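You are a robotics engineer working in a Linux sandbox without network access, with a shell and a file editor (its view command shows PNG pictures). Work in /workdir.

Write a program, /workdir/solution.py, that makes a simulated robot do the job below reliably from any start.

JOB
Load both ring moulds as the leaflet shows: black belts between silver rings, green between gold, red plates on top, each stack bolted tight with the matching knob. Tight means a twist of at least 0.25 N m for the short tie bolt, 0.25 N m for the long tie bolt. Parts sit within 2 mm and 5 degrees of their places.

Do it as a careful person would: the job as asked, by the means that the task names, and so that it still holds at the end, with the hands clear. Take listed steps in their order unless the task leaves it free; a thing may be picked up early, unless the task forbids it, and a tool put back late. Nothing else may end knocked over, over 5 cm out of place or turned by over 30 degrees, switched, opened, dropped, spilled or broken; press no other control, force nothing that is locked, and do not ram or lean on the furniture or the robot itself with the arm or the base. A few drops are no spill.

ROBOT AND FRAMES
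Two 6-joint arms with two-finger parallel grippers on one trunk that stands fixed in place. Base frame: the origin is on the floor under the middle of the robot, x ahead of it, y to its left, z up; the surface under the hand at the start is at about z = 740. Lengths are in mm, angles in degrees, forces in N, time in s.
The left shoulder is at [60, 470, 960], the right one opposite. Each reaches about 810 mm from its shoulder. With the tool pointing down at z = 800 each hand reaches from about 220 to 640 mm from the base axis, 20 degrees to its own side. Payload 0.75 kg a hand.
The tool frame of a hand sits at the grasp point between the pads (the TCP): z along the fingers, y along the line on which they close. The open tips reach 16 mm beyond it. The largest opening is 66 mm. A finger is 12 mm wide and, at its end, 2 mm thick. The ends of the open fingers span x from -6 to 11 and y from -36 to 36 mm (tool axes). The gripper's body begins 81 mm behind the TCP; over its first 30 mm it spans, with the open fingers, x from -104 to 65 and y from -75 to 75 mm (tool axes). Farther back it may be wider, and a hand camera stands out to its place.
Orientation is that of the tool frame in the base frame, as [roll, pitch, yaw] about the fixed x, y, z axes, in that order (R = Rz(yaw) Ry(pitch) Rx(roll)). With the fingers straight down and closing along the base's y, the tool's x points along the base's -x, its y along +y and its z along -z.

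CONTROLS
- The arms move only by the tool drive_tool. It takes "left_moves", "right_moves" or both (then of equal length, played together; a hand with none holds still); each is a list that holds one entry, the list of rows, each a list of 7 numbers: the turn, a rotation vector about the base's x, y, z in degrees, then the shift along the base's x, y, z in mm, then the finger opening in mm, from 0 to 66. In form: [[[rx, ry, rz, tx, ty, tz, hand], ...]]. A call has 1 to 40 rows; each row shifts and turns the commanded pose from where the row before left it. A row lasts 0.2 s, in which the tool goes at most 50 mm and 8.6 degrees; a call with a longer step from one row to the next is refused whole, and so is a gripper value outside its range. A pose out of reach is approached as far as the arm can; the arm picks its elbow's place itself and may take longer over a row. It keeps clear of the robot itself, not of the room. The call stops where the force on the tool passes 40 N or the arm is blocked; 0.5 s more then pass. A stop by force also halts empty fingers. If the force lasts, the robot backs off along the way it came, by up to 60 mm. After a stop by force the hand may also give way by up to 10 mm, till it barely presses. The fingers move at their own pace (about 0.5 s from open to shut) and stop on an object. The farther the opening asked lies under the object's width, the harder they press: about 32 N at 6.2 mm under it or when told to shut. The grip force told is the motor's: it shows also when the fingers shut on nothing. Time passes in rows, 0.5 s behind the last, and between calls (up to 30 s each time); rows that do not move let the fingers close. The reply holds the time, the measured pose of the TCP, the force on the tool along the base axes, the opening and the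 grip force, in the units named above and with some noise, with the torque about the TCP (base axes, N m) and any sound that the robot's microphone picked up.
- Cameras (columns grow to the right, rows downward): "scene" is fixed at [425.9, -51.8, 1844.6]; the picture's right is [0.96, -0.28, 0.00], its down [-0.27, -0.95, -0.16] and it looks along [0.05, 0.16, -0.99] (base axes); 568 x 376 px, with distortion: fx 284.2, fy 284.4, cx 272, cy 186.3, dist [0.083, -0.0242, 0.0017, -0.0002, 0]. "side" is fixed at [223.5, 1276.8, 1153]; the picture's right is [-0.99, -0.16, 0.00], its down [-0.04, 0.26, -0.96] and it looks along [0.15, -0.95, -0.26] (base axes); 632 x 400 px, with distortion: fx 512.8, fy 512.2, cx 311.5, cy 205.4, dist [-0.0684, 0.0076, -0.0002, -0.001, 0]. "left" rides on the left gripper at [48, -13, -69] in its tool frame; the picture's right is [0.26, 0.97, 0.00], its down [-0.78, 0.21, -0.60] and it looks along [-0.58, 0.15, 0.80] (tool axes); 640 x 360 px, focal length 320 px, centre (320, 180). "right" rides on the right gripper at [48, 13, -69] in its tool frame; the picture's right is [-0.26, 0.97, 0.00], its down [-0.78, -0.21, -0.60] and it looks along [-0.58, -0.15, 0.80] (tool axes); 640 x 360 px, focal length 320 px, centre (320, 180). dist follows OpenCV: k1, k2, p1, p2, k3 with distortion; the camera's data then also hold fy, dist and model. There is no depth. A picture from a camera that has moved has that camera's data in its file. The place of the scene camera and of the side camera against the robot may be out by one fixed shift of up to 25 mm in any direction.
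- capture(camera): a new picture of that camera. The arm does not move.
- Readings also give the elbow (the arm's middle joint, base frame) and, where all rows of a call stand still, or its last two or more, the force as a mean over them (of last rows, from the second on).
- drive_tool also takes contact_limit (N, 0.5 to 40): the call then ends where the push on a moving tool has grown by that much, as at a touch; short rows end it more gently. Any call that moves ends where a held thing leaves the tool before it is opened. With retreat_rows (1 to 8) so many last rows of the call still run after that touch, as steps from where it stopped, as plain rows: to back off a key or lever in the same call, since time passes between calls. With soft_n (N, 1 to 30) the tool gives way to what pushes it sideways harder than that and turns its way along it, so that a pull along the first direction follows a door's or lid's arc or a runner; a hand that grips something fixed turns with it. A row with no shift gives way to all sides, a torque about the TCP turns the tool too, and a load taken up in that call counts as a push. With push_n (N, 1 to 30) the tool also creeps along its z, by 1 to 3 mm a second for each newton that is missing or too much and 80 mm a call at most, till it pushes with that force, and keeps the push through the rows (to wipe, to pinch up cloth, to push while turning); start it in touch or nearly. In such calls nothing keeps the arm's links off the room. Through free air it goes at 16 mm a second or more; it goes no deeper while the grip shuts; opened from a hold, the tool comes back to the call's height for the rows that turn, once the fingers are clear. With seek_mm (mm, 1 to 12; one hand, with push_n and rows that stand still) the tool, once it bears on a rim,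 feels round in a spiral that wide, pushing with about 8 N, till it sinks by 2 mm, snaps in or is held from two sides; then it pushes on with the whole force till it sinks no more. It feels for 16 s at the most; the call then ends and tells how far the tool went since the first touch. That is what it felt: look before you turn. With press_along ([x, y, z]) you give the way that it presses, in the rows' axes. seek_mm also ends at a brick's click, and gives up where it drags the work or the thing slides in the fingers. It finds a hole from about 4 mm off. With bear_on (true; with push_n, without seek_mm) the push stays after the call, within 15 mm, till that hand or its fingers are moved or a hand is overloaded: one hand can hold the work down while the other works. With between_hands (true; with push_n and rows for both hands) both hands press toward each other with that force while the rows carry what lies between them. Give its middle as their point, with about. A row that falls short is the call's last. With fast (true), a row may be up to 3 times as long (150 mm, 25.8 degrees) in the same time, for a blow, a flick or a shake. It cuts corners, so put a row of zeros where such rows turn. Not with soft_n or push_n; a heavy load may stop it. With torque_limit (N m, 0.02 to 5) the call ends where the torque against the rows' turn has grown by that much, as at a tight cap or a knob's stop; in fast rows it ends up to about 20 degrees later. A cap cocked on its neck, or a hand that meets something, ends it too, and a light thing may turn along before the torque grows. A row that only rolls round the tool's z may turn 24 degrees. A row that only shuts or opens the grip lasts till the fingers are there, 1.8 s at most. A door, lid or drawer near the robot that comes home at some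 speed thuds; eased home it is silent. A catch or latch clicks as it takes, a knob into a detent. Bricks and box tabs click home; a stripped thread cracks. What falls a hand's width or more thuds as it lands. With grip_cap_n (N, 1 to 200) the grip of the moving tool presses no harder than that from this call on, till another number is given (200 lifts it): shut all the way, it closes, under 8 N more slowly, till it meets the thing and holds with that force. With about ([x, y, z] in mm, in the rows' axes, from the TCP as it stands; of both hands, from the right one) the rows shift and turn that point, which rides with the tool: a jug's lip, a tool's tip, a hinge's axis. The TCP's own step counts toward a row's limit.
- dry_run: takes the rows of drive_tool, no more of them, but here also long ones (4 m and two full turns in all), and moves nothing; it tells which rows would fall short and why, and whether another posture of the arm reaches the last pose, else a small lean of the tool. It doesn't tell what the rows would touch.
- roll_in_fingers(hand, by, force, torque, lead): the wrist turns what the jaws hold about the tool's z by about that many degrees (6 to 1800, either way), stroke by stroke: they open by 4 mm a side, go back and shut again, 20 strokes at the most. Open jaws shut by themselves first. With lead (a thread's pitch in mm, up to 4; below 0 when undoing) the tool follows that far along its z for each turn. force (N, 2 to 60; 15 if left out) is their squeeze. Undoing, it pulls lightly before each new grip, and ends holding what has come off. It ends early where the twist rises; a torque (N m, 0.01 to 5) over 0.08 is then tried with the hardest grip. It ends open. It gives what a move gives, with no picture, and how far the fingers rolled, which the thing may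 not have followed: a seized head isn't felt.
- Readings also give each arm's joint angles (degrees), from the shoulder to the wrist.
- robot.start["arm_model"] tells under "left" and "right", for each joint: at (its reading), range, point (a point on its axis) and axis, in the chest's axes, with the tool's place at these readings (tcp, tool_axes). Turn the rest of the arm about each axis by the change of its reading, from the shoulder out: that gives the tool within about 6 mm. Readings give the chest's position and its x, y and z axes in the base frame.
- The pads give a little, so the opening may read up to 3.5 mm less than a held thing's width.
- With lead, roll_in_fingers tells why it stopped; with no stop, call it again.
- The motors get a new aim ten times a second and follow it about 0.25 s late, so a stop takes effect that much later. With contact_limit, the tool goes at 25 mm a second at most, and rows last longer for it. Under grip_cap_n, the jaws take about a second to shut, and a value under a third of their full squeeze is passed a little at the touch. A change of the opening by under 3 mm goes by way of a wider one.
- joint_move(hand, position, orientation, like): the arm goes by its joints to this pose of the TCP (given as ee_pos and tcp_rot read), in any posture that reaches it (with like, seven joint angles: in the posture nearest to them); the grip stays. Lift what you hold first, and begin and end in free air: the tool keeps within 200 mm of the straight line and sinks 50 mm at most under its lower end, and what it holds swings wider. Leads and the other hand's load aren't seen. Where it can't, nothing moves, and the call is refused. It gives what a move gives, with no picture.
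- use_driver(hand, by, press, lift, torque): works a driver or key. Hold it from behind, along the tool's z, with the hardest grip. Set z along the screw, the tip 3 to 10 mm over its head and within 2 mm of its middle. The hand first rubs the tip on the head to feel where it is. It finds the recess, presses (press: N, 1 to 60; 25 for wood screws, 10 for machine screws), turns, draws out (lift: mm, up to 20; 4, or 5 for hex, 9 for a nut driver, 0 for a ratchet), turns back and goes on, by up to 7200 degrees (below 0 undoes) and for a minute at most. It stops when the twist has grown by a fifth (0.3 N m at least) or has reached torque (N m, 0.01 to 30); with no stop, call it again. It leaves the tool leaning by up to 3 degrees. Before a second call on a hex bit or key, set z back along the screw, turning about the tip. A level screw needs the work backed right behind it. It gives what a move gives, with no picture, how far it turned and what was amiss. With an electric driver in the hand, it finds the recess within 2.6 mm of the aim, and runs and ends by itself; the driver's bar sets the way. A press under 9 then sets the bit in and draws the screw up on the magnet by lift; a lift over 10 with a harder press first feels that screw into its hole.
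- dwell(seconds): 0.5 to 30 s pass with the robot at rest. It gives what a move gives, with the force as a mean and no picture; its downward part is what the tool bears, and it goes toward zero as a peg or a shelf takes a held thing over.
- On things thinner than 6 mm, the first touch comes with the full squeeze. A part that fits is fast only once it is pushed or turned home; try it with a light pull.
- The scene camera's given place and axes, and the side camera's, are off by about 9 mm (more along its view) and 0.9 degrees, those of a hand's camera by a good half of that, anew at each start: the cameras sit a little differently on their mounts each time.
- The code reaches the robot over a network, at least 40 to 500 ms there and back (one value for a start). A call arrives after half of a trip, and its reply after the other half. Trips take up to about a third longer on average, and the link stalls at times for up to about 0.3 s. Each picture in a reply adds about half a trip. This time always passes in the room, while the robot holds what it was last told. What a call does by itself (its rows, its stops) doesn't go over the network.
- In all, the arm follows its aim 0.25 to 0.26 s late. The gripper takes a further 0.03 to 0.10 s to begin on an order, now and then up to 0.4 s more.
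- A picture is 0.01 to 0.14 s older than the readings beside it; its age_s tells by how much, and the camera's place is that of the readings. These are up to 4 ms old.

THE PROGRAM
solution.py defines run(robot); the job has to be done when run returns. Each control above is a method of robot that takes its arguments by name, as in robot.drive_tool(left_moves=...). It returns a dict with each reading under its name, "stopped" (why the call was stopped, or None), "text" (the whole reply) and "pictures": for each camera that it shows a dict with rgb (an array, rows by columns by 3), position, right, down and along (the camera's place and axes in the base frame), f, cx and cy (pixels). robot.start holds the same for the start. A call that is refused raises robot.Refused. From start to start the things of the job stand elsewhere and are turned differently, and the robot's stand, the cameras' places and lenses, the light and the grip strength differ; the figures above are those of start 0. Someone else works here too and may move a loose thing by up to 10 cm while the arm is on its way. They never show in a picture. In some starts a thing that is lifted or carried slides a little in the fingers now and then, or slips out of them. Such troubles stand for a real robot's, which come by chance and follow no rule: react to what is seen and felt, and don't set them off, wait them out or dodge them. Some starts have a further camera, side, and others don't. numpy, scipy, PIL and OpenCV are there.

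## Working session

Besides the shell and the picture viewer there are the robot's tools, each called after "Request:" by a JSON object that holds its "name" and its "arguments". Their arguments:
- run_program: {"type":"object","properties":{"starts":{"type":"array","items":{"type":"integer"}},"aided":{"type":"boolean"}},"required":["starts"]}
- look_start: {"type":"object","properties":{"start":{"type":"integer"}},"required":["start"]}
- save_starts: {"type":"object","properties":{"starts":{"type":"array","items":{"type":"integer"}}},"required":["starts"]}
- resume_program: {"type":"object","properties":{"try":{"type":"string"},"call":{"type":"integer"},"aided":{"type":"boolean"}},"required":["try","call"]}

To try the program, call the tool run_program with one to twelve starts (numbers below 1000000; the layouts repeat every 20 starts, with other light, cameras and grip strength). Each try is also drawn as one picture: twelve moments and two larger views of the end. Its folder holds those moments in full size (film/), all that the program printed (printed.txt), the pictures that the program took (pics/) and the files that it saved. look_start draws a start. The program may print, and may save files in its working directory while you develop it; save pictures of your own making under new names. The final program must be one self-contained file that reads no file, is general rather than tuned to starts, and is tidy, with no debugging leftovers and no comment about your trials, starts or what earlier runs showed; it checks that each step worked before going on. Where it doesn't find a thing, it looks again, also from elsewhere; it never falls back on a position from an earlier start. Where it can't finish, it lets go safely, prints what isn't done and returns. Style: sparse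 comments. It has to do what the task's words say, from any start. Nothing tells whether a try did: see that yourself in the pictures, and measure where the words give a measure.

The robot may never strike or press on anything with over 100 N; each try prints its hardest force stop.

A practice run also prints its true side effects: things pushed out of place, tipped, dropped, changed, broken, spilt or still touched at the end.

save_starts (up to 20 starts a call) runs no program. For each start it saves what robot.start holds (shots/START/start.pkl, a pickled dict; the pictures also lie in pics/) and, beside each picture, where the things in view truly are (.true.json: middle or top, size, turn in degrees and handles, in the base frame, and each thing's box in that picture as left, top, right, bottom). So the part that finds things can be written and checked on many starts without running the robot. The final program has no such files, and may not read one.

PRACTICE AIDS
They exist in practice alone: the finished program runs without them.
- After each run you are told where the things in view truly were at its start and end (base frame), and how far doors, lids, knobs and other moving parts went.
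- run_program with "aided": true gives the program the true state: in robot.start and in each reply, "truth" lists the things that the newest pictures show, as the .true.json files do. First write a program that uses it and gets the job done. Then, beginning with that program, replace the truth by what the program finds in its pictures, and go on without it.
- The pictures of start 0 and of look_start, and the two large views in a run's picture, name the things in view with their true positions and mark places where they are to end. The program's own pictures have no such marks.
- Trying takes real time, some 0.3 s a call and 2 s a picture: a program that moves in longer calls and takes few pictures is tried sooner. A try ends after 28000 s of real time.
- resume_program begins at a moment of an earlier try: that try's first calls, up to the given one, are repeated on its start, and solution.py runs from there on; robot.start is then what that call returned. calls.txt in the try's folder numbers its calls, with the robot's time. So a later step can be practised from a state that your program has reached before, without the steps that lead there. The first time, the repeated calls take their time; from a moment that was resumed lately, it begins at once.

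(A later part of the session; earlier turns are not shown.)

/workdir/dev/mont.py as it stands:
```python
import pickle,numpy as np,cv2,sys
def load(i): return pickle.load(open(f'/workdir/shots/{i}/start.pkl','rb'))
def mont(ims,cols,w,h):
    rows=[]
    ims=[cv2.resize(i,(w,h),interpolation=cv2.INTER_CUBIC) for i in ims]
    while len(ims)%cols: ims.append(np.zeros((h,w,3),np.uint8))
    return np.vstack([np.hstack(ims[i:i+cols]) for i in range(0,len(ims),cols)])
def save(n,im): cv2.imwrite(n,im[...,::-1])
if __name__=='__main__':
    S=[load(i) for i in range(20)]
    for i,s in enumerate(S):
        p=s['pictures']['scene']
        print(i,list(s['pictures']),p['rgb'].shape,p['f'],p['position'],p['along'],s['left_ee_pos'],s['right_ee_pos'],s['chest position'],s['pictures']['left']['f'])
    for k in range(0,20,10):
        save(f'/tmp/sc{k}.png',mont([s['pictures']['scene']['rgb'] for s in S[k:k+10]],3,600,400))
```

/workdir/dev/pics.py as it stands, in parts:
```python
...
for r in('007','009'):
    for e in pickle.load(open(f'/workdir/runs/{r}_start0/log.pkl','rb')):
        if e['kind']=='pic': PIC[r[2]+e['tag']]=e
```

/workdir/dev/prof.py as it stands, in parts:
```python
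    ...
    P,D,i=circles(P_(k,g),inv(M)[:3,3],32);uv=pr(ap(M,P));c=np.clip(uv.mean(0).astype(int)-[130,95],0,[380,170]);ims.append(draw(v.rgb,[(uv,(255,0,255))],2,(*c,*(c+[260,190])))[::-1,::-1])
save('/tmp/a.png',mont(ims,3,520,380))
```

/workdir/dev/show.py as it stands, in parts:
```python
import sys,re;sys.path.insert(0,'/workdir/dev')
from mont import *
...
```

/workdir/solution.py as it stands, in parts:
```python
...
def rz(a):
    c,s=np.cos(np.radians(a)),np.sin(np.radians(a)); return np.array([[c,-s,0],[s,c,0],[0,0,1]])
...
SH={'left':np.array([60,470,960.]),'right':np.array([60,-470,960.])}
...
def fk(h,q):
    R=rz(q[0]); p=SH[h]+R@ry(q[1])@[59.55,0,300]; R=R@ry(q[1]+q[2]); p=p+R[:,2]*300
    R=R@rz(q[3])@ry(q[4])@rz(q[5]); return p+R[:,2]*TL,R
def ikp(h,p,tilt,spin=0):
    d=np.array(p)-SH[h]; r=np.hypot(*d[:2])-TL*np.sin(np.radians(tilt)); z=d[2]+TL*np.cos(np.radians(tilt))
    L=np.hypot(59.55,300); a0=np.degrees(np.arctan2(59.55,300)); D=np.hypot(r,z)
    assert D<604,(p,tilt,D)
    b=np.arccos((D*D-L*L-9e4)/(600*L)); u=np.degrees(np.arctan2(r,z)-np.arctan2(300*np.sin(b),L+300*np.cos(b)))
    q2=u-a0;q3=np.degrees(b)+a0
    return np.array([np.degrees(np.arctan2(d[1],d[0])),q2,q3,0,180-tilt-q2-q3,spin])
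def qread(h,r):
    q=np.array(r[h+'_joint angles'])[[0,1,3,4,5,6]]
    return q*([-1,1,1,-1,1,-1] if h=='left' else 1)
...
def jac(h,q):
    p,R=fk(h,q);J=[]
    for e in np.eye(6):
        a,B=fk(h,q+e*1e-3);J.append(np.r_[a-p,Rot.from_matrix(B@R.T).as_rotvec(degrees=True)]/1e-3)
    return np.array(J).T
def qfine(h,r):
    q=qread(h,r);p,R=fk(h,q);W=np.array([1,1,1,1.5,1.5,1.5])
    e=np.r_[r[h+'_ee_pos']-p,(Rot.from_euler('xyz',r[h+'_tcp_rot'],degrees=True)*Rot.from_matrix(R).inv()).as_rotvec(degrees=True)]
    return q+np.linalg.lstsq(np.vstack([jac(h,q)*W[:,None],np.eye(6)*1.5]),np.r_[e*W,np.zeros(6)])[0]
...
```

```bash
cd /workdir; python3 - <<'EOF'
import pickle,numpy as np
exec(open('solution.py').read().split('def run')[0])
np.set_printoptions(precision=2,suppress=True,linewidth=220)
for f in ['runs/005_start9/log.pkl','runs/006_start9/log.pkl']:
    L=[e for e in pickle.load(open(f,'rb')) if e['kind']=='move'];D={}
    for a,e in zip(L,L[1:]):
        h=e['h'];q=qread(h,e['r']);R=lambda e:Rot.from_euler('xyz',e['r'][h+'_tcp_rot'],degrees=True)
        D.setdefault(e['tag'],[]).append(np.r_[rz(q[0]).T@(np.array(e['r'][h+'_ee_pos'])-a['r'][h+'_ee_pos']),rz(q[0]).T@(R(e)*R(a).inv()).as_rotvec(degrees=True)])
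    for k,v in D.items():
        v=np.array(v);print(k,v.std(0),'lat',v[:,1])
EOF
```

```text
 [0. 0. 0. 0. 0. 0.] lat [-88.15]
jm0 [0. 0. 0. 0. 0. 0.] lat [-1.36]
z0.04x1 [0.13 0.03 0.38 0.   0.07 0.03] lat [0.07 0.07 0.   0.   0.   0.07 0.07 0.  ]
z0.1x1 [0.06 0.03 0.09 0.03 0.03 0.01] lat [ 0.   -0.    0.07  0.    0.    0.    0.07  0.  ]
z0.3x1 [0.03 0.04 0.04 0.   0.   0.03] lat [ 0.    0.   -0.07  0.07  0.    0.    0.    0.  ]
z1x1 [0.25 0.05 0.24 0.   0.08 0.  ] lat [ 0.07  0.07 -0.06  0.    0.07  0.07  0.07 -0.  ]
z3x1 [0.59 0.09 0.9  0.   0.2  0.  ] lat [ 0.07 -0.07  0.01  0.14  0.07 -0.16 -0.09 -0.01]
z0.1x10 [0.26 0.09 0.54 0.   0.06 0.03] lat [ 0.29  0.    0.07  0.07  0.    0.07 -0.    0.07]
z0.3x10 [0.79 0.22 0.53 0.   0.27 0.  ] lat [-0.35  0.36 -0.2   0.15 -0.07  0.19  0.06  0.13]
jm3 [0.93 0.12 0.53 0.   0.31 0.  ] lat [ 0.   -0.2   0.08  0.22  0.   -0.16 -0.02 -0.01]
big [5.86 0.2  7.29 0.   1.94 0.  ] lat [-0.23  0.36 -0.14 -0.06  0.01 -0.16  0.28 -0.02]
jm30 [6.29 0.23 5.5  0.   2.11 0.  ] lat [ 0.01 -0.   -0.35  0.35 -0.28  0.28 -0.14 -0.08]
 [0. 0. 0. 0. 0. 0.] lat [-83.29]
z-prejm [1.01 0.15 0.89 0.   0.33 0.  ] lat [ 0.    0.06 -0.01  0.28  0.   -0.27  0.14  0.08]
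jm0 [0. 0. 0. 0. 0. 0.] lat [-2.2]
z-still3 [0.91 0.39 0.88 0.06 0.32 0.03] lat [ 1.13  0.07  0.07 -0.14  0.    0.36 -0.07 -0.07]
j6 [0.21 0.54 0.4  0.25 0.07 0.41] lat [-1.13  0.99  0.21 -0.   -0.21  0.07  0.    0.07]
j6-still3 [0.31 0.51 0.72 0.26 0.05 0.48] lat [ 0.21  0.14  0.21 -0.07  0.   -1.27  0.07  0.57]
j6jm [0.1  0.23 0.07 0.17 0.05 0.43] lat [ 0.    0.    0.   -0.   -0.42  0.    0.5   0.07]
op [0.06 0.45 0.09 0.17 0.   0.13] lat [ 0.07 -0.42  0.64 -0.35 -0.42  0.64 -0.35 -0.49]
lat [0.08 2.14 0.18 0.14 0.   0.22] lat [ 0.   -2.9  -2.83 -1.91 -0.21  2.4   3.04  1.27]
rad [2.92 0.19 2.87 0.05 0.24 0.04] lat [ 0.29 -0.05  0.16  0.23  0.14 -0.23  0.13 -0.22]
j5 [1.17 0.33 0.75 0.12 0.33 0.04] lat [ 0.7  -0.29  0.63  0.14  0.07  0.07 -0.21  0.14]
j5jm [1.04 0.54 0.58 0.17 0.33 0.11] lat [ 0.   -0.57  0.07  1.27 -0.57  0.21 -0.14  0.15]
```

```bash
cd /workdir
python3 - <<'EOF'
s=open('solution.py').read().split('def run')[0]
s+='''
def run(robot):
    rng=np.random.default_rng(1);log=[];B=np.array([.14,.9,.32,0,.22,0])
    def sag(h,q): return -np.array([0,-3.3*jac(h,q)[2,1]*.0573-.7,.45,0,.15,0])
    try:
      for mode,js in(('A',[0]),('B',[0,4]),('C',[0,2]),('D',[1]),('E',[0,4])):
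        c={};q={};q0={};r=650
        for h in SH:
            q0[h]=ikp(h,SH[h]+[r*.9,r*.436*(-1 if h=='left' else 1),-50],33);c[h]=q0[h]+sag(h,q0[h]);p,R=fk(h,c[h])
            rep=robot.joint_move(hand=h,position=p.tolist(),orientation=Rot.from_matrix(R).as_euler('xyz',degrees=True).tolist())
        rep=robot.dwell(seconds=8)
        for i in range(16):
            n=1;mv={};e={}
            for h in SH:
                q[h]=qfine(h,rep);d=np.zeros(6);d[js]=rng.uniform(.02,.2,len(js))*(-1)**(i//2)
                mid=np.where(d!=0,q[h]+d+sag(h,q[h]+d),c[h]);pulse=mid+B*np.sign(d);rows=[];p0,R0=fk(h,c[h])
                if mode=='E': mid=pulse
                for z in [pulse]*(n+2)+[mid]:
                    p,R=fk(h,z);rows.append([*Rot.from_matrix(R@R0.T).as_rotvec(degrees=True).tolist(),*(p-p0).tolist(),66.]);p0,R0=p,R
                mv[h+'_moves']=[rows];e[h]=dict(h=h,mode=mode,js=js,q=q[h],d=d,c0=c[h],pulse=pulse,mid=mid,t0=rep['clock']);c[h]=mid
            rep=robot.drive_tool(**mv)
            for h in SH: log.append(dict(e[h],q1=qfine(h,rep),t1=rep['clock'],stop=rep['stopped']))
    finally: pickle.dump(log,open('log.pkl','wb'))
    np.set_printoptions(precision=1,suppress=True,linewidth=220)
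    for m in 'ABCDE':
        E=[e for e in log if e['mode']==m]
        for j in E[0]['js']:
            k=np.linalg.norm(jac('left',E[0]['q'])[:3,j]);d=np.array([e['d'][j] for e in E])*k;y=np.array([e['q1'][j]-e['q'][j] for e in E])*k-d;l=np.array([e['h']=='left' for e in E])
            A=np.c_[l,~l,np.sign(d),d];x=np.linalg.lstsq(A,y)[0];print(m,j+1,x,(y-A@x).std().round(2),y[::2])
'''
open('solution.py','w').write(s)
EOF
```

```text
(no output)
```

Request:
{"name": "run_program", "arguments": {"starts": [4], "aided": true}}

```text
start 4: the program ran to its end; ended at 195 s after 95 calls; force stops 0; side effects: none; picture: runs/013_start4/film.png
truly, at the start (base frame, mm): narrow raw belt middle [357.0, 275.0, 744.0], turned -74.0 degrees; narrow mould ring middle [409.0, -139.0, 749.0], turned -109.0 degrees; narrow raw belt middle [604.0, -372.0, 744.0], turned -92.0 degrees; narrow mould ring middle [485.0, -352.0, 749.0], turned -90.0 degrees; narrow raw belt middle [374.0, -33.0, 744.0], turned -81.0 degrees; narrow mould ring middle [601.0, -293.0, 749.0], turned -88.0 degrees; narrow raw belt middle [457.0, 70.0, 744.0], turned -78.0 degrees; closing plate middle [488.0, 154.0, 749.0], turned -96.0 degrees; wide raw belt middle [591.0, 72.0, 746.0], turned -104.0 degrees; wide mould ring middle [502.0, -456.0, 752.0], turned -70.0 degrees; wide raw belt middle [484.0, 253.0, 746.0], turned -102.0 degrees; wide mould ring middle [388.0, -361.0, 752.0], turned 109.0 degrees; wide raw belt middle [391.0, -451.0, 746.0], turned -65.0 degrees; wide mould ring middle [509.0, -257.0, 752.0], turned -98.0 degrees; wide raw belt middle [670.0, 194.0, 746.0], turned 10.0 degrees; closing plate middle [375.0, 179.0, 749.0], turned 17.0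 degrees
truly, at the end (base frame, mm): narrow raw belt middle [357.0, 275.0, 744.0], turned -74.0 degrees; narrow mould ring middle [409.0, -139.0, 749.0], turned -109.0 degrees; narrow raw belt middle [604.0, -372.0, 744.0], turned -92.0 degrees; narrow mould ring middle [485.0, -352.0, 749.0], turned -90.0 degrees; narrow raw belt middle [374.0, -33.0, 744.0], turned -81.0 degrees; narrow mould ring middle [601.0, -293.0, 749.0], turned -88.0 degrees; narrow raw belt middle [457.0, 70.0, 744.0], turned -78.0 degrees; closing plate middle [488.0, 154.0, 749.0], turned -96.0 degrees; wide raw belt middle [591.0, 72.0, 746.0], turned -104.0 degrees; wide mould ring middle [502.0, -456.0, 752.0], turned -70.0 degrees; wide raw belt middle [484.0, 253.0, 746.0], turned -102.0 degrees; wide mould ring middle [388.0, -361.0, 752.0], turned 109.0 degrees; wide raw belt middle [391.0, -451.0, 746.0], turned -65.0 degrees; wide mould ring middle [509.0, -257.0, 752.0], turned -98.0 degrees; wide raw belt middle [670.0, 194.0, 746.0], turned 10.0 degrees; closing plate middle [375.0, 179.0, 749.0], turned 17.0 degrees
A 1 [ 0.1  0.2  0.5 -0.3] 0.88 [-0.7 -0.6 -0.9 -1.3 -0.2  0.7 -0.7  0.5  0.9  1.7  0.  -1.   0.7  2.2  0.6 -0.7]
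B 1 [-0.2 -0.2  0.3 -0.6] 0.83 [-0.5 -0.5  0.2 -0.3  1.3  1.4  0.3  0.2  0.4 -1.5  0.3 -1.8 -1.  -1.1  0.9 -0. ]
B 5 [0.3 0.5 0.2 0.5] 0.75 [ 1.3  1.  -1.1 -0.7  1.2  1.5  0.8 -1.1 -0.5  0.9  0.6  0.4  0.3 -0.   0.4  0. ]
C 1 [-0.1  0.1 -0.6  0.3] 0.72 [ 0.2  1.  -1.4 -1.3 -0.2  0.2 -0.1  0.5 -0.2 -0.1 -1.6  0.3 -0.3  0.7  0.7  0.1]
C 3 [-0.3 -1.1  0.1  0.4] 1.65 [-1.6 -1.2 -1.5  0.5  0.9  2.  -1.1 -0.3 -1.1 -1.5 -3.3  0.3  1.3 -0.3  0.5  0.8]
D 2 [-0.1  0.2  0.8 -0.6] 1.45 [-0.4 -1.6 -0.7 -2.5 -0.7 -1.6  0.9 -1.2 -0.3 -2.4  2.4 -0.1  2.   1.7  1.7  1.5]
E 1 [-0.3  0.1  0.3 -0.2] 0.82 [-1.1 -0.4 -0.9 -0.4  1.9 -0.8 -0.7 -0.4  0.8  1.  -0.9 -0.3  0.7 -0.1 -0.7 -1.6]
E 5 [ 0.1  0.2  0.2 -0.2] 0.71 [ 0.2  0.8  0.5  0.7  0.4  0.2  0.6  0.2 -0.5  0.1 -1.2 -0.7 -0.7 -0.3  0.7  0.3]
```

```bash
cd /workdir
cat > src/a_geom.py <<'EOF'
"""Load two ring moulds with belts, rings and closing plates, and bolt them tight."""
from dataclasses import dataclass

import cv2
import numpy as np
from numpy.linalg import inv, norm
from scipy.optimize import least_squares
from scipy.spatial.transform import Rotation

TABLE = 740.0
UP = np.array([0.0, 0.0, 1.0])


class Trouble(Exception):
    """A step did not work."""


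# ---------------------------------------------------------------- geometry

def frame(shift=(0, 0, 0), turn=(0, 0, 0)):
    pose = np.eye(4)
    pose[:3, :3] = cv2.Rodrigues(np.radians(np.asarray(turn, float)))[0]
    pose[:3, 3] = shift
    return pose


def turn_between(start, end):
    return Rotation.from_matrix(end[:3, :3] @ start[:3, :3].T).as_rotvec(degrees=True)


def carry(pose, points):
    return np.asarray(points, float) @ pose[:3, :3].T + pose[:3, 3]


def unit(v):
    return v / np.maximum(norm(v, axis=-1, keepdims=True), 1e-9)


def lean(pose, axis=UP):
    return np.degrees(np.arccos(np.clip(pose[:3, 2] @ axis, -1, 1)))


def bearing(v):
    return np.degrees(np.arctan2(v[1], v[0]))


def wrap(angle, period=360):
    return (angle + period / 2) % period - period / 2


def ramp(x, zero, one):
    return np.clip((x - zero) / (one - zero), 0, 1)


def lattice(spans, step):
    axes = [np.arange(-(s // step), s // step + 1) * step for s in spans]
    return np.stack(np.meshgrid(*axes, indexing="ij"), -1)


# ---------------------------------------------------------------- the parts

def screened(profile, points, eye):
    """Which points a turned body with this (radius, height) profile hides from the eye."""
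    ray = unit(eye - points)
    points = points + 0.4 * ray
    rr, pr, pp = [(a[:, :2] * b[:, :2]).sum(1) for a, b in ((ray, ray), (points, ray), (points, points))]
    hidden = np.zeros(len(points), bool)
    for (r0, z0), (r1, z1) in zip(profile, profile[1:] + profile[:1]):
        if z0 == z1:
            t = (z0 - points[:, 2]) / (ray[:, 2] + 1e-9)
            r = np.sqrt(np.abs(rr * t * t + 2 * pr * t + pp))
            hidden |= (t > 0) & ((r - r0) * (r - r1) < 0)
            continue
        slope = (r1 - r0) / (z1 - z0)
        e, f = r0 + slope * (points[:, 2] - z0), slope * ray[:, 2]
        a, b, c = rr - f * f + 1e-9, pr - e * f, pp - e * e
        for sign in (1, -1):
            t = (sign * np.sqrt(np.abs(b * b - a * c)) - b) / a
            z = points[:, 2] + t * ray[:, 2]
            hidden |= (b * b > a * c) & (t > 0) & ((z - z0) * (z - z1) < 0)
    return hidden


@dataclass(eq=False)
class Kind:
    name: str
    colour: str
    profile: list
    grip_at: tuple
    width: float
    opening: float

    @property
    def height(self):
        return max(z for _, z in self.profile)

    @property
    def soft(self):
        return "belt" in self.name

    def edges(self, eye):
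        """Points and tangents of the edges that show from the eye, in the part's frame."""
        rows = [(r, z, a) for r, z in self.profile
                for a in np.linspace(0, 2 * np.pi, int(24 + 1.5 * r), endpoint=False)]
        r, z, a = np.array(rows).T
        points = np.c_[r * np.cos(a), r * np.sin(a), z]
        shown = ~screened(self.profile, points, eye)
        return points[shown], np.c_[-np.sin(a), np.cos(a), 0 * a][shown]


def ring(colour, h):
    profile = [(22, 0), (29.5, 2.7), (29.5, 5.6), (21.9, 8.2), (21.9, h - 7.7), (20.8, h - 6.2), (13, h - 6.2),
               (13, h - 2.3), (11.5, h), (5.6, h), (4.5, h - 1.5), (4.5, 0)]
    return Kind(colour + " ring", colour, profile, (0, 0, h - 6.2), 26, 38)


def belt(colour, h):
    return Kind(colour + " belt", colour, [(22.5, 2.2), (28.5, 0.5), (28.5, h - 0.5), (22.5, h - 2.1)],
                (0, 25.5, h - 5.5), 6, 16)


SILVER, GOLD = ring("silver", 19), ring("gold", 24)
BLACK, GREEN = belt("black", 8), belt("green", 13)
PLATE = Kind("red plate", "red", [(22, 0), (29.5, 2.6), (29.5, 5.3), (22, 8), (22, 16.7), (21, 18), (5.7, 18),
                                  (4.5, 16.7), (4.5, 0)], (0, 0, 10), 44, 56)
LOOSE = (SILVER, GOLD, BLACK, GREEN, PLATE)


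EOF
cat > src/b_vision.py <<'EOF'
# ---------------------------------------------------------------- vision

# Points of a finger in the tool frame; y counts outward from the pad.
FINGER_HULLS = (
    [(8.6, 0, 16.2), (8.6, 2.2, 16.2), (-1.6, 0, 16.2), (-1.6, 2.2, 16.2), (20, 26.5, -40), (20, 5.7, -40),
     (-21.6, 5.7, -40), (-21.6, 26, -40), (-36, 9.7, -80), (-30, 40, -70)],
    [(19, 5.7, -36), (19, 25, -36), (33, 7.5, -54), (33, 33, -54), (30, 8, -64), (30, 35, -64), (0, 8, -64),
     (0, 35, -64)])
FINGER_OUTLINE = (((14.6, 15.16, -14), (9.32, 3.85, 12), 20), ((7, 0.05, 16.2), (1, 0.05, 16.2), 8),
                  ((-3.41, 0.57, 10), (-15.79, 4.03, -24), 20))


def on_finger(points, sign, opening):
    return (np.array(points, float) + [0, opening / 2, 0]) * [1, sign, 1]


def sample(image, pixels):
    maps = pixels.reshape(-1, pixels.shape[-2], 2).astype(np.float32)
    found = cv2.remap(image, maps[..., 0], maps[..., 1], cv2.INTER_LINEAR)
    return found.reshape(*pixels.shape[:-1], *image.shape[2:])


class View:
    """One picture of a hand camera."""

    def __init__(self, arm, picture):
        self.arm, self.q, self.opening = arm, arm.q, arm.gap
        self.rgb = np.asarray(picture["rgb"], np.uint8)
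        self.focal, self.centre = picture["f"], np.array([picture["cx"], picture["cy"]]) - 0.5
        self.image = cv2.GaussianBlur(self.rgb.astype(np.float32), (0, 0), 0.6)
        self.gx, self.gy = cv2.Sobel(self.image, -1, 1, 0) / 8, cv2.Sobel(self.image, -1, 0, 1) / 8
        self.colours = None
        self.place()

    def place(self):
        self.camera = self.arm.tool(self.q) @ self.arm.mount
        fingers = np.zeros(self.rgb.shape[:2], np.uint8)
        for sign in (1, -1):
            for hull in FINGER_HULLS:
                corners = self.pixels(carry(inv(self.arm.mount), on_finger(hull, sign, self.opening)))
                cv2.fillConvexPoly(fingers, cv2.convexHull(np.round(corners).astype(np.int32)), 1)
        fingers[[0, -1]] = fingers[:, [0, -1]] = 1
        self.free = 1 - cv2.dilate(fingers, np.ones((7, 7))).astype(np.float32)

    def pixels(self, local):
        return local[..., :2] / np.maximum(local[..., 2:], 1) * self.focal + self.centre

    def project(self, points):
        return self.pixels(carry(inv(self.camera), points))

    def trace(self, local, points, tangents):
        at = self.pixels(carry(local, points))
        return at, unit(self.pixels(carry(local, points + 0.1 * tangents)) - at)[:, ::-1] * [1, -1]

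    def colour(self, name):
        """How well each pixel fits a colour, judged against the blue of the table."""
        if self.colours is None:
            light = np.log(self.image + 10)
            red, green, blue = np.moveaxis(light, 2, 0)
            table = (blue - red > 0.15) & (blue - green > 0.04) & (green > 4.5)
            light = light - (np.median(light[table], 0) if table.sum() > 2000 else np.log([150, 180, 215]))
            warm, dull, bright = light[..., 0] - light[..., 1], light[..., 1] - light[..., 2], light.mean(2)
            c = {"gold": ramp(dull, 0.45, 0.7) * ramp(warm, 0, 0.15) * ramp(warm, 0.95, 0.75),
                 "red": ramp(warm, 0.55, 0.75) * ramp(dull, 0.7, 0.5),
                 "green": ramp(warm, -0.15, -0.35) * ramp(dull, 0.2, 0.35)}
            grey = (1 - c["gold"]) * (1 - c["red"]) * (1 - c["green"])
            c["black"] = grey * ramp(bright, -0.5, -0.75)
            c["silver"] = grey * ramp(warm + dull, 0.1, 0.22) * ramp(bright, -0.45, -0.2)
            c["table"] = grey * ramp(abs(warm + dull), 0.2, 0.1) * ramp(bright, -0.6, -0.4)
            self.colours = {k: v.astype(np.float32) for k, v in c.items()}
        return self.colours[name]

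    def chart(self, centre, span):
        """A level grid round a point, and a function giving a colour's share in a ring round each node."""
        grid = lattice((span + 50, span + 50, 0), 2)[:, :, 0] + centre
        at = self.project(grid)
        seen = sample(self.free, at)
        radius = norm(lattice((50, 50), 2), axis=-1)

        def share(colour, inner, outer, least=0.6):
            kernel = ((radius >= inner) & (radius <= outer)).astype(np.float32)
            kernel /= kernel.sum()
            found = cv2.filter2D(sample(self.colour(colour), at) * seen, -1, kernel)
            return (found / np.maximum(cv2.filter2D(seen, -1, kernel), least))[25:-25, 25:-25]
        return grid[25:-25, 25:-25], share

    def spot(self, kind, near, span, ground="table"):
        """Rough places of parts of a kind at the height of a point, the clearest first."""
        rise = UP * (kind.height / 2 if kind.soft else 7)
        grid, share = self.chart(near + rise, span)
        score = ramp(share(ground, 35, 41), 0.2, 0.5) * (1 - share(kind.colour, 33, 38))
        if kind.soft:
            score *= share(kind.colour, 23.5, 27.5, 0.75) * (1 - share(kind.colour, 0, 17))
        else:
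            score *= share(kind.colour, 20, 28, 0.75) * ramp(share(kind.colour, 0, 18), 0.3, 0.6)
        return [p - rise for p in peaks(grid, score)]

    def match(self, at, normals, reach):
        """Distance along each normal to the likeliest edge, and that edge's strength."""
        t = np.arange(-2.5 * reach - 1, 2.5 * reach + 1.01, 0.5)
        line = at[:, None] + t[:, None] * normals[:, None]
        gx, gy = sample(self.gx, line), sample(self.gy, line)
        nx, ny = normals[:, 0, None, None], normals[:, 1, None, None]
        across, along = norm(gx * nx + gy * ny, axis=2), norm(gx * ny - gy * nx, axis=2)
        mid = across[:, 2:-2]
        score = (np.sqrt(np.maximum(mid - 2 * along[:, 2:-2] - 2, 0)) * np.exp(-t[2:-2] ** 2 / 2 / reach ** 2)
                 * (mid >= across[:, 1:-3]) * (mid > across[:, 3:-1]) * (sample(self.free, line)[:, 2:-2] > 0.99))
        i, k = np.arange(len(at)), score.argmax(1)
        a, b, c = across[i, k], across[i, k + 2], across[i, k + 4]
        return t[k + 2] + np.clip(0.5 * (c - a) / np.maximum(2 * b - a - c, 1e-3), -0.5, 0.5), b * (score[i, k] > 0)

    def grain(self, blur):
        """Edge directions as doubled angles, so that clutter averages out."""
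        strength = np.sqrt((self.gx ** 2 + self.gy ** 2).sum(2))
        weight = self.free / ((strength + 12) * strength + 1e-3)
        doubled = np.dstack([(self.gx ** 2 - self.gy ** 2).sum(2), 2 * (self.gx * self.gy).sum(2)])
        return cv2.GaussianBlur(doubled * weight[..., None], (0, 0), blur)

    def outline(self, kind, pose, behind=()):
        eye = self.camera[:3, 3]
        points, tangents = kind.edges(carry(inv(pose), eye))
        shown = np.ones(len(points), bool)
        for other, place in behind:
            shown &= ~screened(other.profile, carry(inv(place) @ pose, points), carry(inv(place), eye))
        return points[shown], tangents[shown]

    def search(self, kind, pose, span, step, behind):
        local = inv(self.camera) @ pose
        points, tangents = [a[::2] for a in self.outline(kind, pose, behind)]
        nx, ny = self.trace(local, points, tangents)[1].T
        shifts = lattice(span, step).reshape(-1, 3)
        at = self.pixels(carry(local, points).astype(np.float32) + np.float32(shifts @ local[:3, :3].T)[:, None])
        grain = sample(self.grain(max(0.7, 0.55 * step * self.focal / max(local[2, 3], 50))), at)
        score = (grain[..., 0] @ (nx * nx - ny * ny) + grain[..., 1] @ (2 * nx * ny)) / len(points)
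        return pose @ frame(shifts[score.argmax()])

    def refine(self, kind, pose, give, behind):
        axis = pose[:3, 2]
        for reach in (3, 2, 2, 1.5, 1.5, 1, 1):
            local = inv(self.camera) @ pose
            points, tangents = self.outline(kind, pose, behind)
            at, normals = self.trace(local, points, tangents)
            off, strength = self.match(at, normals, reach)
            slopes = np.array([((self.pixels(carry(local @ frame(e[:3], e[3:]), points)) - at) * normals).sum(1)
                               for e in np.eye(6) * 1e-3]) * 1e3
            weighted = slopes * np.minimum(strength / 15, 1) / (1 + (off / (0.7 * reach)) ** 2) ** 2
            stiff = np.array([0.02, 0.02, 0.02, 4 / give ** 2, 4 / give ** 2, 0.05])
            back = np.r_[0, 0, 0, np.degrees(np.cross(UP, axis @ pose[:3, :3]))]
            change = np.linalg.solve(weighted @ slopes.T + np.diag(stiff), weighted @ off + stiff * back)
            pose = pose @ frame(change[:3], change[3:])
        seen = sample(self.free, at[None])[0]
        return pose, (np.minimum(strength / 6, 1) * (abs(off) < 0.8)).sum() / max(seen.sum(), len(seen) / 2)

    def fit(self, kind, guesses, span=(5, 5, 4), give=2.0, behind=()):
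        """The pose in which a part's edges lie best on the picture's, and the share that does."""
        step = 1.0 if max(span) <= 6 else 1.5
        fits = [self.refine(kind, self.search(kind, guess, span, step, behind), give, behind) for guess in guesses]
        return max(fits, key=lambda found: found[1])


def peaks(grid, score, least=0.4):
    found = []
    while score.max() > least:
        found.append(grid[np.unravel_index(score.argmax(), score.shape)])
        score = score * (norm(grid - found[-1], axis=-1) > 45)
    return found


def fit_mount(views, nominal):
    """Where the camera sits on the hand, from the outlines of the fingers."""
    lines = []
    for view in views:
        parts = [(np.linspace(*on_finger([a, b], sign, view.opening), n), sign)
                 for sign in (1, -1) for a, b, n in FINGER_OUTLINE]
        lines.append((view, np.vstack([p for p, _ in parts]),
                      np.vstack([sign * unit(np.gradient(p, axis=0)) for p, sign in parts])))
    shifts = lattice((11, 11, 16), 1.0).reshape(-1, 3)
    score = 0
    for view, points, tangents in lines:
        light = cv2.GaussianBlur(np.clip(view.image.max(2), 30, 130), (0, 0), 1.5)
        outward = view.trace(inv(nominal), points, tangents)[1]
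        at = view.pixels(np.float32(carry(inv(nominal), points) - shifts[:, None]))
        score = score + (sample(light, at + 3 * outward) - sample(light, at - 3 * outward)).mean(1)
    x = np.r_[shifts[score.argmax()], 0, 0, 0]
    stiff = np.array([0.03, 0.03, 0.02, 1.5, 1.5, 1.5])
    for reach in (4, 3, 2, 2, 1.5, 1, 1):
        normal, pull = np.diag(stiff), -stiff * x
        local, *nudged = [inv(nominal @ frame(v[:3], v[3:])) for v in (x, *(x + np.eye(6) * 1e-3))]
        for view, points, tangents in lines:
            at, normals = view.trace(local, points, tangents)
            view.free = np.pad(np.ones_like(view.free)[3:-3, 3:-3], 3)
            off, strength = view.match(at, normals, reach)
            slopes = np.array([((view.pixels(carry(m, points)) - at) * normals).sum(1) for m in nudged]) * 1e3
            weighted = slopes * np.minimum(strength / 30, 1) / (1 + (off / (0.4 * reach)) ** 2) ** 2
            normal, pull = normal + weighted @ slopes.T, pull + weighted @ off
        x += np.linalg.solve(normal, pull)
    return nominal @ frame(x[:3], x[3:])


EOF
cat > src/c_arm.py <<'EOF'
# ---------------------------------------------------------------- the arms

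LINKS = np.array([[0, 0, 0], [59.55, 0, 300], [0, 0, 300], [0, 0, 0], [0, 0, 0], [0, 0, 199.8]])
AXES = np.eye(3)[[2, 1, 1, 2, 1, 2]]
STIFFNESS = np.array([43, 75, 110, 60, 45, 10.4])
FINGERTIP = (8.5, 0, 16.2)


def fingertips(tilt):
    """A level frame in the tool, at the lowest corners of fingers that lean outward by tilt."""
    return frame(FINGERTIP, (0, 180 + tilt, 0))


def hand_points(opening):
    """Points on the lower side of a hand and its camera, in the tool frame."""
    slices = ((16, 8, 2), (0, 12, 9), (-14, 15, 15), (-28, 18, 22), (-40, 22, 27), (-55, 33, 34), (-81, 35, 42))
    points = [(x, y, z) for z, half, out in slices for x in (-half, 0, half)
              for y in np.linspace(-1, 1, 7) * (opening / 2 + out)]
    points += [(x, y, z) for x, z in ((40, -72), (56, -62), (66, -78), (66, -110), (40, -150)) for y in (-24, 0, 24)]
    return np.array(points)


class Arm:
    def __init__(self, robot, hand):
        self.robot, self.hand = robot, hand
        self.side = 1 if hand == "left" else -1
        self.shoulder = np.array([60.0, 470 * self.side, 960])
        self.skew = np.eye(4)
        self.trim = np.zeros(6)
        self.opening = 66.0
        self.command = None
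        self.read(robot.start)
        picture = robot.start["pictures"][hand]
        axes = Rotation.from_matrix(np.array([picture[k] for k in ("right", "down", "along")]).T)
        self.mount = inv(self.flange(self.q)) @ frame(picture["position"], axes.as_rotvec(degrees=True))

    def chain(self, q):
        poses = [frame(self.shoulder)]
        for angle, axis, link in zip(q, AXES, LINKS):
            poses.append(poses[-1] @ frame(turn=axis * angle))
            poses[-1][:3, 3] += poses[-1][:3, :3] @ link
        return np.array(poses)

    def flange(self, q):
        """The tool's pose as the robot reads it."""
        return self.chain(q)[-1]

    def tool(self, q=None):
        """The tool's pose as the camera has shown it to be."""
        return self.flange(self.q if q is None else q) @ self.skew

    def jacobian(self, q, point):
        poses = self.chain(q)[:-1]
        axes = np.einsum("nij,nj->ni", poses[:, :3, :3], AXES)
        return np.c_[np.radians(np.cross(axes, point - poses[:, :3, 3])), axes].T

    def outward(self, point):
        return unit((point - self.shoulder) * [1, 1, 0])

    def solve(self, point, grip, swing=None):
        """Joint angles that put the frame grip, which rides in the tool, upright on a point.

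        swing turns it about the upright, from the arm's own bearing; without it the forearm doesn't roll.
        """
        local = self.skew @ grip
        tilt = np.arctan2(-local[0, 2], -local[2, 2])
        along, _, below = (local[:3, 3] + LINKS[5]) @ frame(turn=(0, 180 + np.degrees(tilt), 0))[:3, :3]
        offset = point - self.shoulder
        r, z, upper = norm(offset[:2]) - along, offset[2] - below, norm(LINKS[1])
        bend = np.arccos(np.clip((r * r + z * z - upper ** 2 - 300 ** 2) / (600 * upper), -1, 0.98))
        first = np.arctan2(r, z) - np.arctan2(300 * np.sin(bend), upper + 300 * np.cos(bend))
        kink = np.arctan2(LINKS[1, 0], LINKS[1, 2])
        q = np.r_[bearing(offset), np.degrees([first - kink, bend + kink, 0, np.pi - tilt - first - bend, 0])]
        for _ in range(16):
            pose = self.tool(q) @ grip
            slopes = self.jacobian(q, pose[:3, 3])
            error = np.r_[point - pose[:3, 3], np.degrees(np.cross(pose[:3, 2], UP))]
            if swing is None:
                slopes[5], error[5] = np.eye(6)[3], -q[3]
            else:
                error[5] = wrap(bearing(offset) + swing - bearing(pose[:3, 0]))
            if norm(error) < 0.01:
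                fits = -60 < q[1] < 70.5 and 24 < q[2] < 174 and -100 < q[4] < 120 and abs(q[[3, 5]]).max() < 120
                return q if fits and (swing is None or q[4] > 10) else None
            change = np.linalg.lstsq(slopes, error, rcond=None)[0]
            q = q + change * min(1, 20 / abs(change).max())
        return None

    def reach(self, point, grip, swing=None):
        q = self.solve(point, grip, swing)
        if q is None:
            raise Trouble(f"the {self.hand} hand cannot reach {np.round(point).tolist()}")
        return q

    def read(self, reply):
        self.reply = reply
        self.gap = reply[self.hand + "_opening"]
        flip = -self.side
        q = np.array(reply[self.hand + "_joint angles"])[[0, 1, 3, 4, 5, 6]] * [flip, 1, 1, flip, 1, flip]
        turn = Rotation.from_euler("xyz", reply[self.hand + "_tcp_rot"], degrees=True).as_rotvec(degrees=True)
        told, pose = frame(reply[self.hand + "_ee_pos"], turn), self.flange(q)
        error = np.r_[(told - pose)[:3, 3], turn_between(pose, told), np.zeros(6)]
        slopes = np.vstack([self.jacobian(q, pose[:3, 3]), np.eye(6)])
        self.q = q + np.linalg.lstsq(slopes, error, rcond=None)[0]

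    def look(self):
        return View(self, self.robot.capture(camera=self.hand)["pictures"][self.hand])

    def lever(self, q):
        return norm((self.flange(q)[:3, 3] - self.shoulder)[:2]) / 1000

    def rest(self, q):
        """The command under which the sagging joints stay at q."""
        return q - [0, 3.0 * self.lever(q) - 0.5, 0.43, 0, 0.16, 0] - self.trim

    def friction(self, q):
        """By how much the command must lead each joint to move it."""
        return np.array([0.14, 1.55 * self.lever(q) - 0.05, 0.31, 0, 0.22, 0])

    def jump(self, q):
        """Go by the joints, which also makes the commanded pose known."""
        command = self.rest(q)
        pose = self.flange(command)
        flip = -self.side
        self.read(self.robot.joint_move(
            hand=self.hand, position=pose[:3, 3].tolist(),
            orientation=Rotation.from_matrix(pose[:3, :3]).as_euler("xyz", degrees=True).tolist(),
            like=np.insert(command * [flip, 1, 1, flip, 1, flip], 2, 0).tolist()))
        self.command = command

    def send(self, commands, openings=None, **options):
        """Play joint commands, one to a row unless the step is too long for that."""
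        rows, pose = [], self.flange(self.command)
        for command, opening in zip(commands, openings or [self.opening] * len(commands)):
            end = self.flange(command)
            count = int(max(norm((end - pose)[:3, 3]) / 46, norm(turn_between(pose, end)) / 7.8)) + 1
            for q in np.linspace(self.command, command, count + 1)[1:]:
                end = self.flange(q)
                rows.append([*turn_between(pose, end).tolist(), *(end - pose)[:3, 3].tolist(), float(opening)])
                pose = end
            self.command, self.opening = command, opening
        for i in range(0, len(rows), 40):
            self.read(self.robot.drive_tool(**{self.hand + "_moves": [rows[i:i + 40]]}, **options))
            if self.reply["stopped"]:
                self.command = self.q
                raise Stopped(self, self.reply["stopped"])

    def follow(self, path, slack=0.02, learn=True, hold=2):
        """Run through joint angles, leading each joint by its friction, and leave them at rest."""
        goal, commands, sense = path[-1], [], np.zeros(6)
        for last, q in zip([self.q, *path], path):
            sense = np.where(abs(q - last) > slack, np.sign(q - last), sense)
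            commands.append(self.rest(q) + sense * self.friction(q))
        self.send(commands + commands[-1:] * hold + [self.rest(goal)])
        if learn:
            miss = np.clip(self.q - goal, -0.4, 0.4) * (sense * self.friction(goal) != 0)
            self.trim = np.clip(self.trim + 0.15 * miss, -0.8, 0.8)

    def line(self, start, goal, speed):
        a, b = self.flange(start), self.flange(goal)
        count = int(max(norm((b - a)[:3, 3]) / speed, abs(goal - start).max() / 7)) + 1
        return list(np.linspace(start, goal, count + 1)[1:])

    def settle(self, point, grip, swing=None, within=(1, 1, 1), tries=6, learn=True):
        """Bring grip to a point, to within so much outward, sideways and upward. Gives the miss."""
        goal = self.reach(point, grip, swing)
        axes = frame(turn=UP * goal[0])[:3, :3]
        for attempt in range(tries + 1):
            miss = ((self.tool() @ grip)[:3, 3] - point) @ axes
            if attempt == tries or (abs(miss) <= within).all():
                return miss
            if abs(miss[2]) > within[2] or norm(miss) > 4:
                self.follow(self.line(self.q, goal, 10), [0.04, 0.05, 0.08, 1, 0.1, 1], learn)
                continue
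            # Each call lands a little off at random, so joints that are right are left alone.
            slopes = axes.T @ self.jacobian(self.q, point)[:3]
            q = self.q.copy()
            for axis, joint in ((0, 4), (1, 0)):
                if abs(miss[axis]) > within[axis]:
                    q[joint] -= 0.8 * miss[axis] / slopes[axis, joint]
            if abs(q[4]) < 20:
                q[[3, 5]] = goal[[3, 5]]
            self.follow([q], learn=False, hold=1)

    def fingers(self, opening, **options):
        self.send([self.command], [opening], **options)

    def load(self, force, point):
        """The change of command that makes the tool press at a point with this force."""
        return force @ self.jacobian(self.q, point)[:3] * np.degrees(1) ** 2 / 1000 / STIFFNESS


class Stopped(Trouble):
    def __init__(self, arm, why):
        super().__init__(why)
        self.arm = arm


EOF
cat > dev/hook.py <<'EOF'

import pickle as _pk, time as _tm
np.set_printoptions(precision=1,suppress=True,linewidth=200)
LOG=[];VIEWS=[];_F=open('dbg.txt','w')
def dbg(*a): print(*[round(float(x),2) if isinstance(x,(float,np.floating)) else x for x in a],file=_F,flush=True)
def _look(self):
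    c=self.robot.capture(camera=self.hand);v=View(self,c['pictures'][self.hand]);v.n=len(VIEWS)
    VIEWS.append(dict(hand=self.hand,q=self.q,gap=self.gap,jpg=cv2.imencode('.png',v.rgb)[1],mount=self.mount,skew=self.skew,fits=[],clock=self.reply['clock'],truth=c.get('truth'),tag=TAG[0]));return v
TAG=['']
Arm.look=_look
_fit=View.fit
def fit_(self,kind,guesses,*a,**k):
    p,s=_fit(self,kind,guesses,*a,**k)
    VIEWS[self.n]['fits'].append(dict(kind=kind.name,pose=p,score=s,guess=guesses[0],camera=self.camera,at=self.project(carry(p,self.outline(kind,p,k.get('behind',()))[0])).astype(np.float32)))
    dbg(f'   v{self.n}',kind.name,p[:3,3],'d',(p-guesses[0])[:3,3],'lean',np.degrees(p[:2,2]),'sc',s);return p,s
View.fit=fit_
_follow=Arm.follow
def follow_(self,path,*a,**k):
    q0=self.q;t=self.trim;r=_follow(self,path,*a,**k);LOG.append(dict(hand=self.hand,q0=q0,path=path,q1=self.q,trim=t,a=a,k=k,tag=TAG[0],gap=self.gap));return r
Arm.follow=follow_
_settle=Arm.settle
def settle_(self,point,*a,**k):
    n=len(LOG);m=_settle(self,point,*a,**k);dbg('   settle',point,'miss',m,'calls',len(LOG)-n);return m
Arm.settle=settle_
_run=run
def run(robot):
    try: _run(robot)
    finally: _pk.dump(dict(views=VIEWS,moves=LOG),open('log.pkl','wb'));dbg('cpu',_tm.process_time())
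EOF
cat > dev/lib.py <<'EOF'
import sys,glob,pickle;sys.path.insert(0,'/workdir/dev')
from mont import load,mont,save
def dbg(*a): print(*a)
TAG=['']
for _f in sorted(glob.glob('/workdir/src/*.py')): exec(compile(open(_f).read(),_f,'exec'))
np.set_printoptions(precision=2,suppress=True,linewidth=200)
class Fake:
    def __init__(s,i=0): s.start=load(i)
def log(r): return pickle.load(open(glob.glob(f'/workdir/runs/{r}')[0]+'/log.pkl','rb'))
_fk=Fake()
def view(e):
    a=Arm(_fk,e['hand']);a.q,a.gap,a.mount,a.skew=e['q'],e['gap'],e['mount'],e['skew']
    return View(a,dict(rgb=cv2.imdecode(e['jpg'],1),f=320,cx=320,cy=180))
def overlay(rgb,sets,text='',sc=1,box=None):
    x0,y0,x1,y1=box or (0,0,640,360)
    im=cv2.resize(rgb[y0:y1,x0:x1],None,fx=sc,fy=sc,interpolation=cv2.INTER_CUBIC if sc>=1 else cv2.INTER_AREA)
    for U,c in zip(sets,[(255,0,255),(0,255,255),(255,255,0),(255,0,0),(0,255,0)]*9):
        for u in U: cv2.circle(im,tuple(np.clip(np.round((u-[x0,y0]+.5)*sc-.5),-9,9999).astype(int).tolist()),1 if sc>1.5 or len(U)<20 else 0,c,-1)
    im=im[::-1,::-1].copy();cv2.putText(im,text,(3,12),0,.4,(255,255,0),1);return im
def sheet(ims,cols): save('/tmp/a.png',mont(ims,cols,ims[0].shape[1],ims[0].shape[0]))
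EOF
cat > dev/v.py <<'EOF'
# v.py run ids cols scale [c=crop] [n=no overlay]
from lib import *
V=log(sys.argv[1])['views'];ids=[]
for t in sys.argv[2].split(','):
    a=t.split('-');ids+=range(int(a[0]),int(a[-1])+1)
o=''.join(sys.argv[5:])
sheet([overlay(cv2.imdecode(V[i]['jpg'],1),[] if 'n' in o else [f['at'] for f in V[i]['fits']],f"{i} {V[i]['hand'][0]} {V[i]['tag']} "+' '.join(f"{f['score']:.2f}" for f in V[i]['fits'][:4]),float(sys.argv[4]),(150,0,490,240) if 'c' in o else None) for i in ids if i<len(V)],int(sys.argv[3]))
EOF
cd dev; python3 - <<'EOF'
from lib import *
import time
NOM,FG,MNT=pickle.load(open('fing.pkl','rb'))
for n in(0,4,9):
  L=pickle.load(open(f'/workdir/runs/003_start{n}/log.pkl','rb'))
  for h in('left','right'):
    a=Arm(Fake(n),h);vs=[]
    for e in L:
        if e['kind']=='pic' and e['tag']=='op' and e['h']==h: a.read(e['r']);vs.append(View(a,e['pic']))
    t=time.time();out=[]
    for sub in(vs[:1],vs[1:2],vs[:3]):
        m=fit_mount(sub,a.mount);out.append(carry(inv(m),FINGERTIP))
    print(n,h,[v.opening for v in vs],*out,carry(inv(NOM[h]@frame(MNT[n,h][:3],MNT[n,h][3:])),FINGERTIP),round(time.time()-t,1))
a.skew=frame((1,2,3),(3,-3,2));t=time.time()
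for p in([500,100,745],[600,0,745],[260,-400,745],[450,-250,745]): print(a.solve(np.array(p),fingertips(38)),a.solve(np.array(p),fingertips(38),20))
print(time.time()-t)
EOF
```

```text
0 left [66.0, 54.9, 42.0, 21.9, 8.1, 66.0] [ 3.91 -5.14 97.61] [  1.14  -6.7  101.27] [-7.26 -9.49 82.96] [  3.35 -20.16  90.14] 0.5
0 right [66.0, 54.9, 42.0, 21.9, 8.1, 65.7] [-11.72 -26.08  79.19] [-11.61 -26.3   78.03] [-10.92 -28.98  77.44] [ -7.   -20.43  93.32] 0.4
4 left [65.9, 55.0, 42.1, 21.8, 8.2, 65.5] [  4.22 -30.6   79.05] [-8.01 -6.74 93.58] [  5.21 -27.84  76.88] [  1.06 -18.79  96.67] 0.4
4 right [65.9, 55.0, 42.1, 21.8, 8.2, 65.9] [-11.91 -21.93  89.57] [ -6.96 -29.11  77.82] [ -6.87 -29.72  78.27] [ -1.78 -16.47  94.96] 0.4
9 left [65.9, 55.0, 42.0, 22.1, 8.0, 65.7] [ -6.39 -13.41  88.73] [ -7.5  -16.29  92.4 ] [  9.19 -28.26  76.86] [  1.66 -15.54  96.85] 0.4
9 right [65.9, 55.0, 42.0, 22.1, 8.0, 65.9] [-10.28 -28.74  79.51] [  6.8  -14.66  91.9 ] [-11.35 -29.26  78.5 ] [ -5.83 -15.02  91.71] 0.4
None None
None None
[ 18.82  19.58 172.69   0.   -47.32   2.13] None
[ 29.2   27.94 125.19  -0.    -8.18   2.13] None
0.013649702072143555
```

```bash
cd /workdir; sed -i 's/np.vstack(\[sign \* unit(np.gradient/np.vstack([-sign * unit(np.gradient/' src/b_vision.py; cd dev; python3 - <<'EOF'
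from lib import *
import time
NOM,FG,MNT=pickle.load(open('fing.pkl','rb'))
for n in(0,4,9):
  L=pickle.load(open(f'/workdir/runs/003_start{n}/log.pkl','rb'))
  for h in('left','right'):
    a=Arm(Fake(n),h);vs=[]
    for e in L:
        if e['kind']=='pic' and e['tag']=='op' and e['h']==h: a.read(e['r']);vs.append(View(a,e['pic']))
    t=time.time();out=[]
    for sub in(vs[:1],vs[1:2],vs[3:4],vs[:4]):
        m=fit_mount(sub,a.mount);out.append(carry(inv(m),FINGERTIP))
    print(n,h,*out,carry(inv(NOM[h]@frame(MNT[n,h][:3],MNT[n,h][3:])),FINGERTIP),round(time.time()-t,1))
for z in(742,765,830):
  for t in(10,20,30,35,40,45,50):
    rs=[(r,a.solve(a.shoulder*[1,1,0]+[r,0,z],fingertips(t))) for r in range(180,780,4)];rs=[x for x in rs if x[1] is not None];print(z,t,rs[0][0],rs[-1],[r for r,q in rs if q[2]>41][-1])
EOF
```

```text
0 left [  3.35 -20.21  90.13] [  3.35 -20.14  90.  ] [  3.35 -19.94  89.5 ] [  3.34 -20.13  90.07] [  3.35 -20.16  90.14] 0.6
0 right [ -7.01 -20.45  93.27] [ -7.   -20.39  93.11] [ -6.87 -20.14  92.32] [ -6.99 -20.41  93.24] [ -7.   -20.43  93.32] 0.5
4 left [  1.07 -18.8   96.62] [  1.06 -18.83  96.81] [ -0.01 -17.04  88.62] [  1.05 -18.81  96.78] [  1.06 -18.79  96.67] 0.5
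4 right [ -1.78 -16.49  94.9 ] [ -1.78 -16.51  95.17] [ -1.77 -16.29  94.28] [ -1.77 -16.48  95.02] [ -1.78 -16.47  94.96] 0.5
9 left [  3.28 -16.52 101.17] [  3.28 -16.56 101.42] [  3.26 -16.61 102.21] [  3.28 -16.51 101.31] [  1.66 -15.54  96.85] 0.5
9 right [ -5.83 -15.02  91.7 ] [ -5.83 -15.05  91.9 ] [ -5.8  -15.1   92.66] [ -5.82 -15.02  91.79] [ -5.83 -15.02  91.71] 0.5
742 10 180 (624, array([ 0.  , 68.32, 33.08,  0.  , 68.6 ,  0.  ])) 612
742 20 180 (660, array([ 0.  , 68.81, 33.71,  0.  , 57.48,  0.  ])) 648
742 30 188 (692, array([ 0.  , 69.18, 35.81,  0.  , 45.  ,  0.  ])) 684
742 35 204 (708, array([ 0.  , 70.2 , 35.62,  0.  , 39.18,  0.  ])) 700
742 40 212 (720, array([ 0.  , 70.16, 37.87,  0.  , 31.97,  0.  ])) 712
742 45 216 (728, array([ 0.  , 69.41, 41.89,  0.  , 23.69,  0.  ])) 728
742 50 216 (736, array([ 0.  , 69.51, 44.46,  0.  , 16.03,  0.  ])) 736
765 10 180 (628, array([ 0.  , 68.5 , 28.26,  0.  , 73.23,  0.  ])) 612
765 20 180 (664, array([ 0.  , 68.71, 29.45,  0.  , 61.84,  0.  ])) 648
765 30 192 (696, array([ 0.  , 68.56, 32.57,  0.  , 48.87,  0.  ])) 684
765 35 208 (712, array([ 0.  , 69.39, 32.73,  0.  , 42.87,  0.  ])) 700
765 40 224 (724, array([ 0.  , 69.02, 35.64,  0.  , 35.34,  0.  ])) 716
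765 45 232 (736, array([ 0.  , 69.45, 37.17,  0.  , 28.38,  0.  ])) 728
765 50 240 (744, array([ 0.  , 69.11, 40.57,  0.  , 20.33,  0.  ])) 740
830 10 180 (624, array([ 0.  , 63.38, 26.05,  0.  , 80.57,  0.  ])) 608
830 20 180 (660, array([ 0.  , 62.91, 28.56,  0.  , 68.53,  0.  ])) 644
830 30 180 (696, array([ 0.  , 64.05, 29.09,  0.  , 56.86,  0.  ])) 680
830 35 192 (716, array([ 0.  , 66.87, 25.28,  0.  , 52.85,  0.  ])) 700
830 40 216 (732, array([ 0.  , 67.73, 25.65,  0.  , 46.63,  0.  ])) 716
830 45 236 (748, array([ 0.  , 69.6 , 24.22,  0.  , 41.18,  0.  ])) 728
830 50 252 (760, array([ 0.  , 69.55, 26.9 ,  0.  , 33.55,  0.  ])) 744
```

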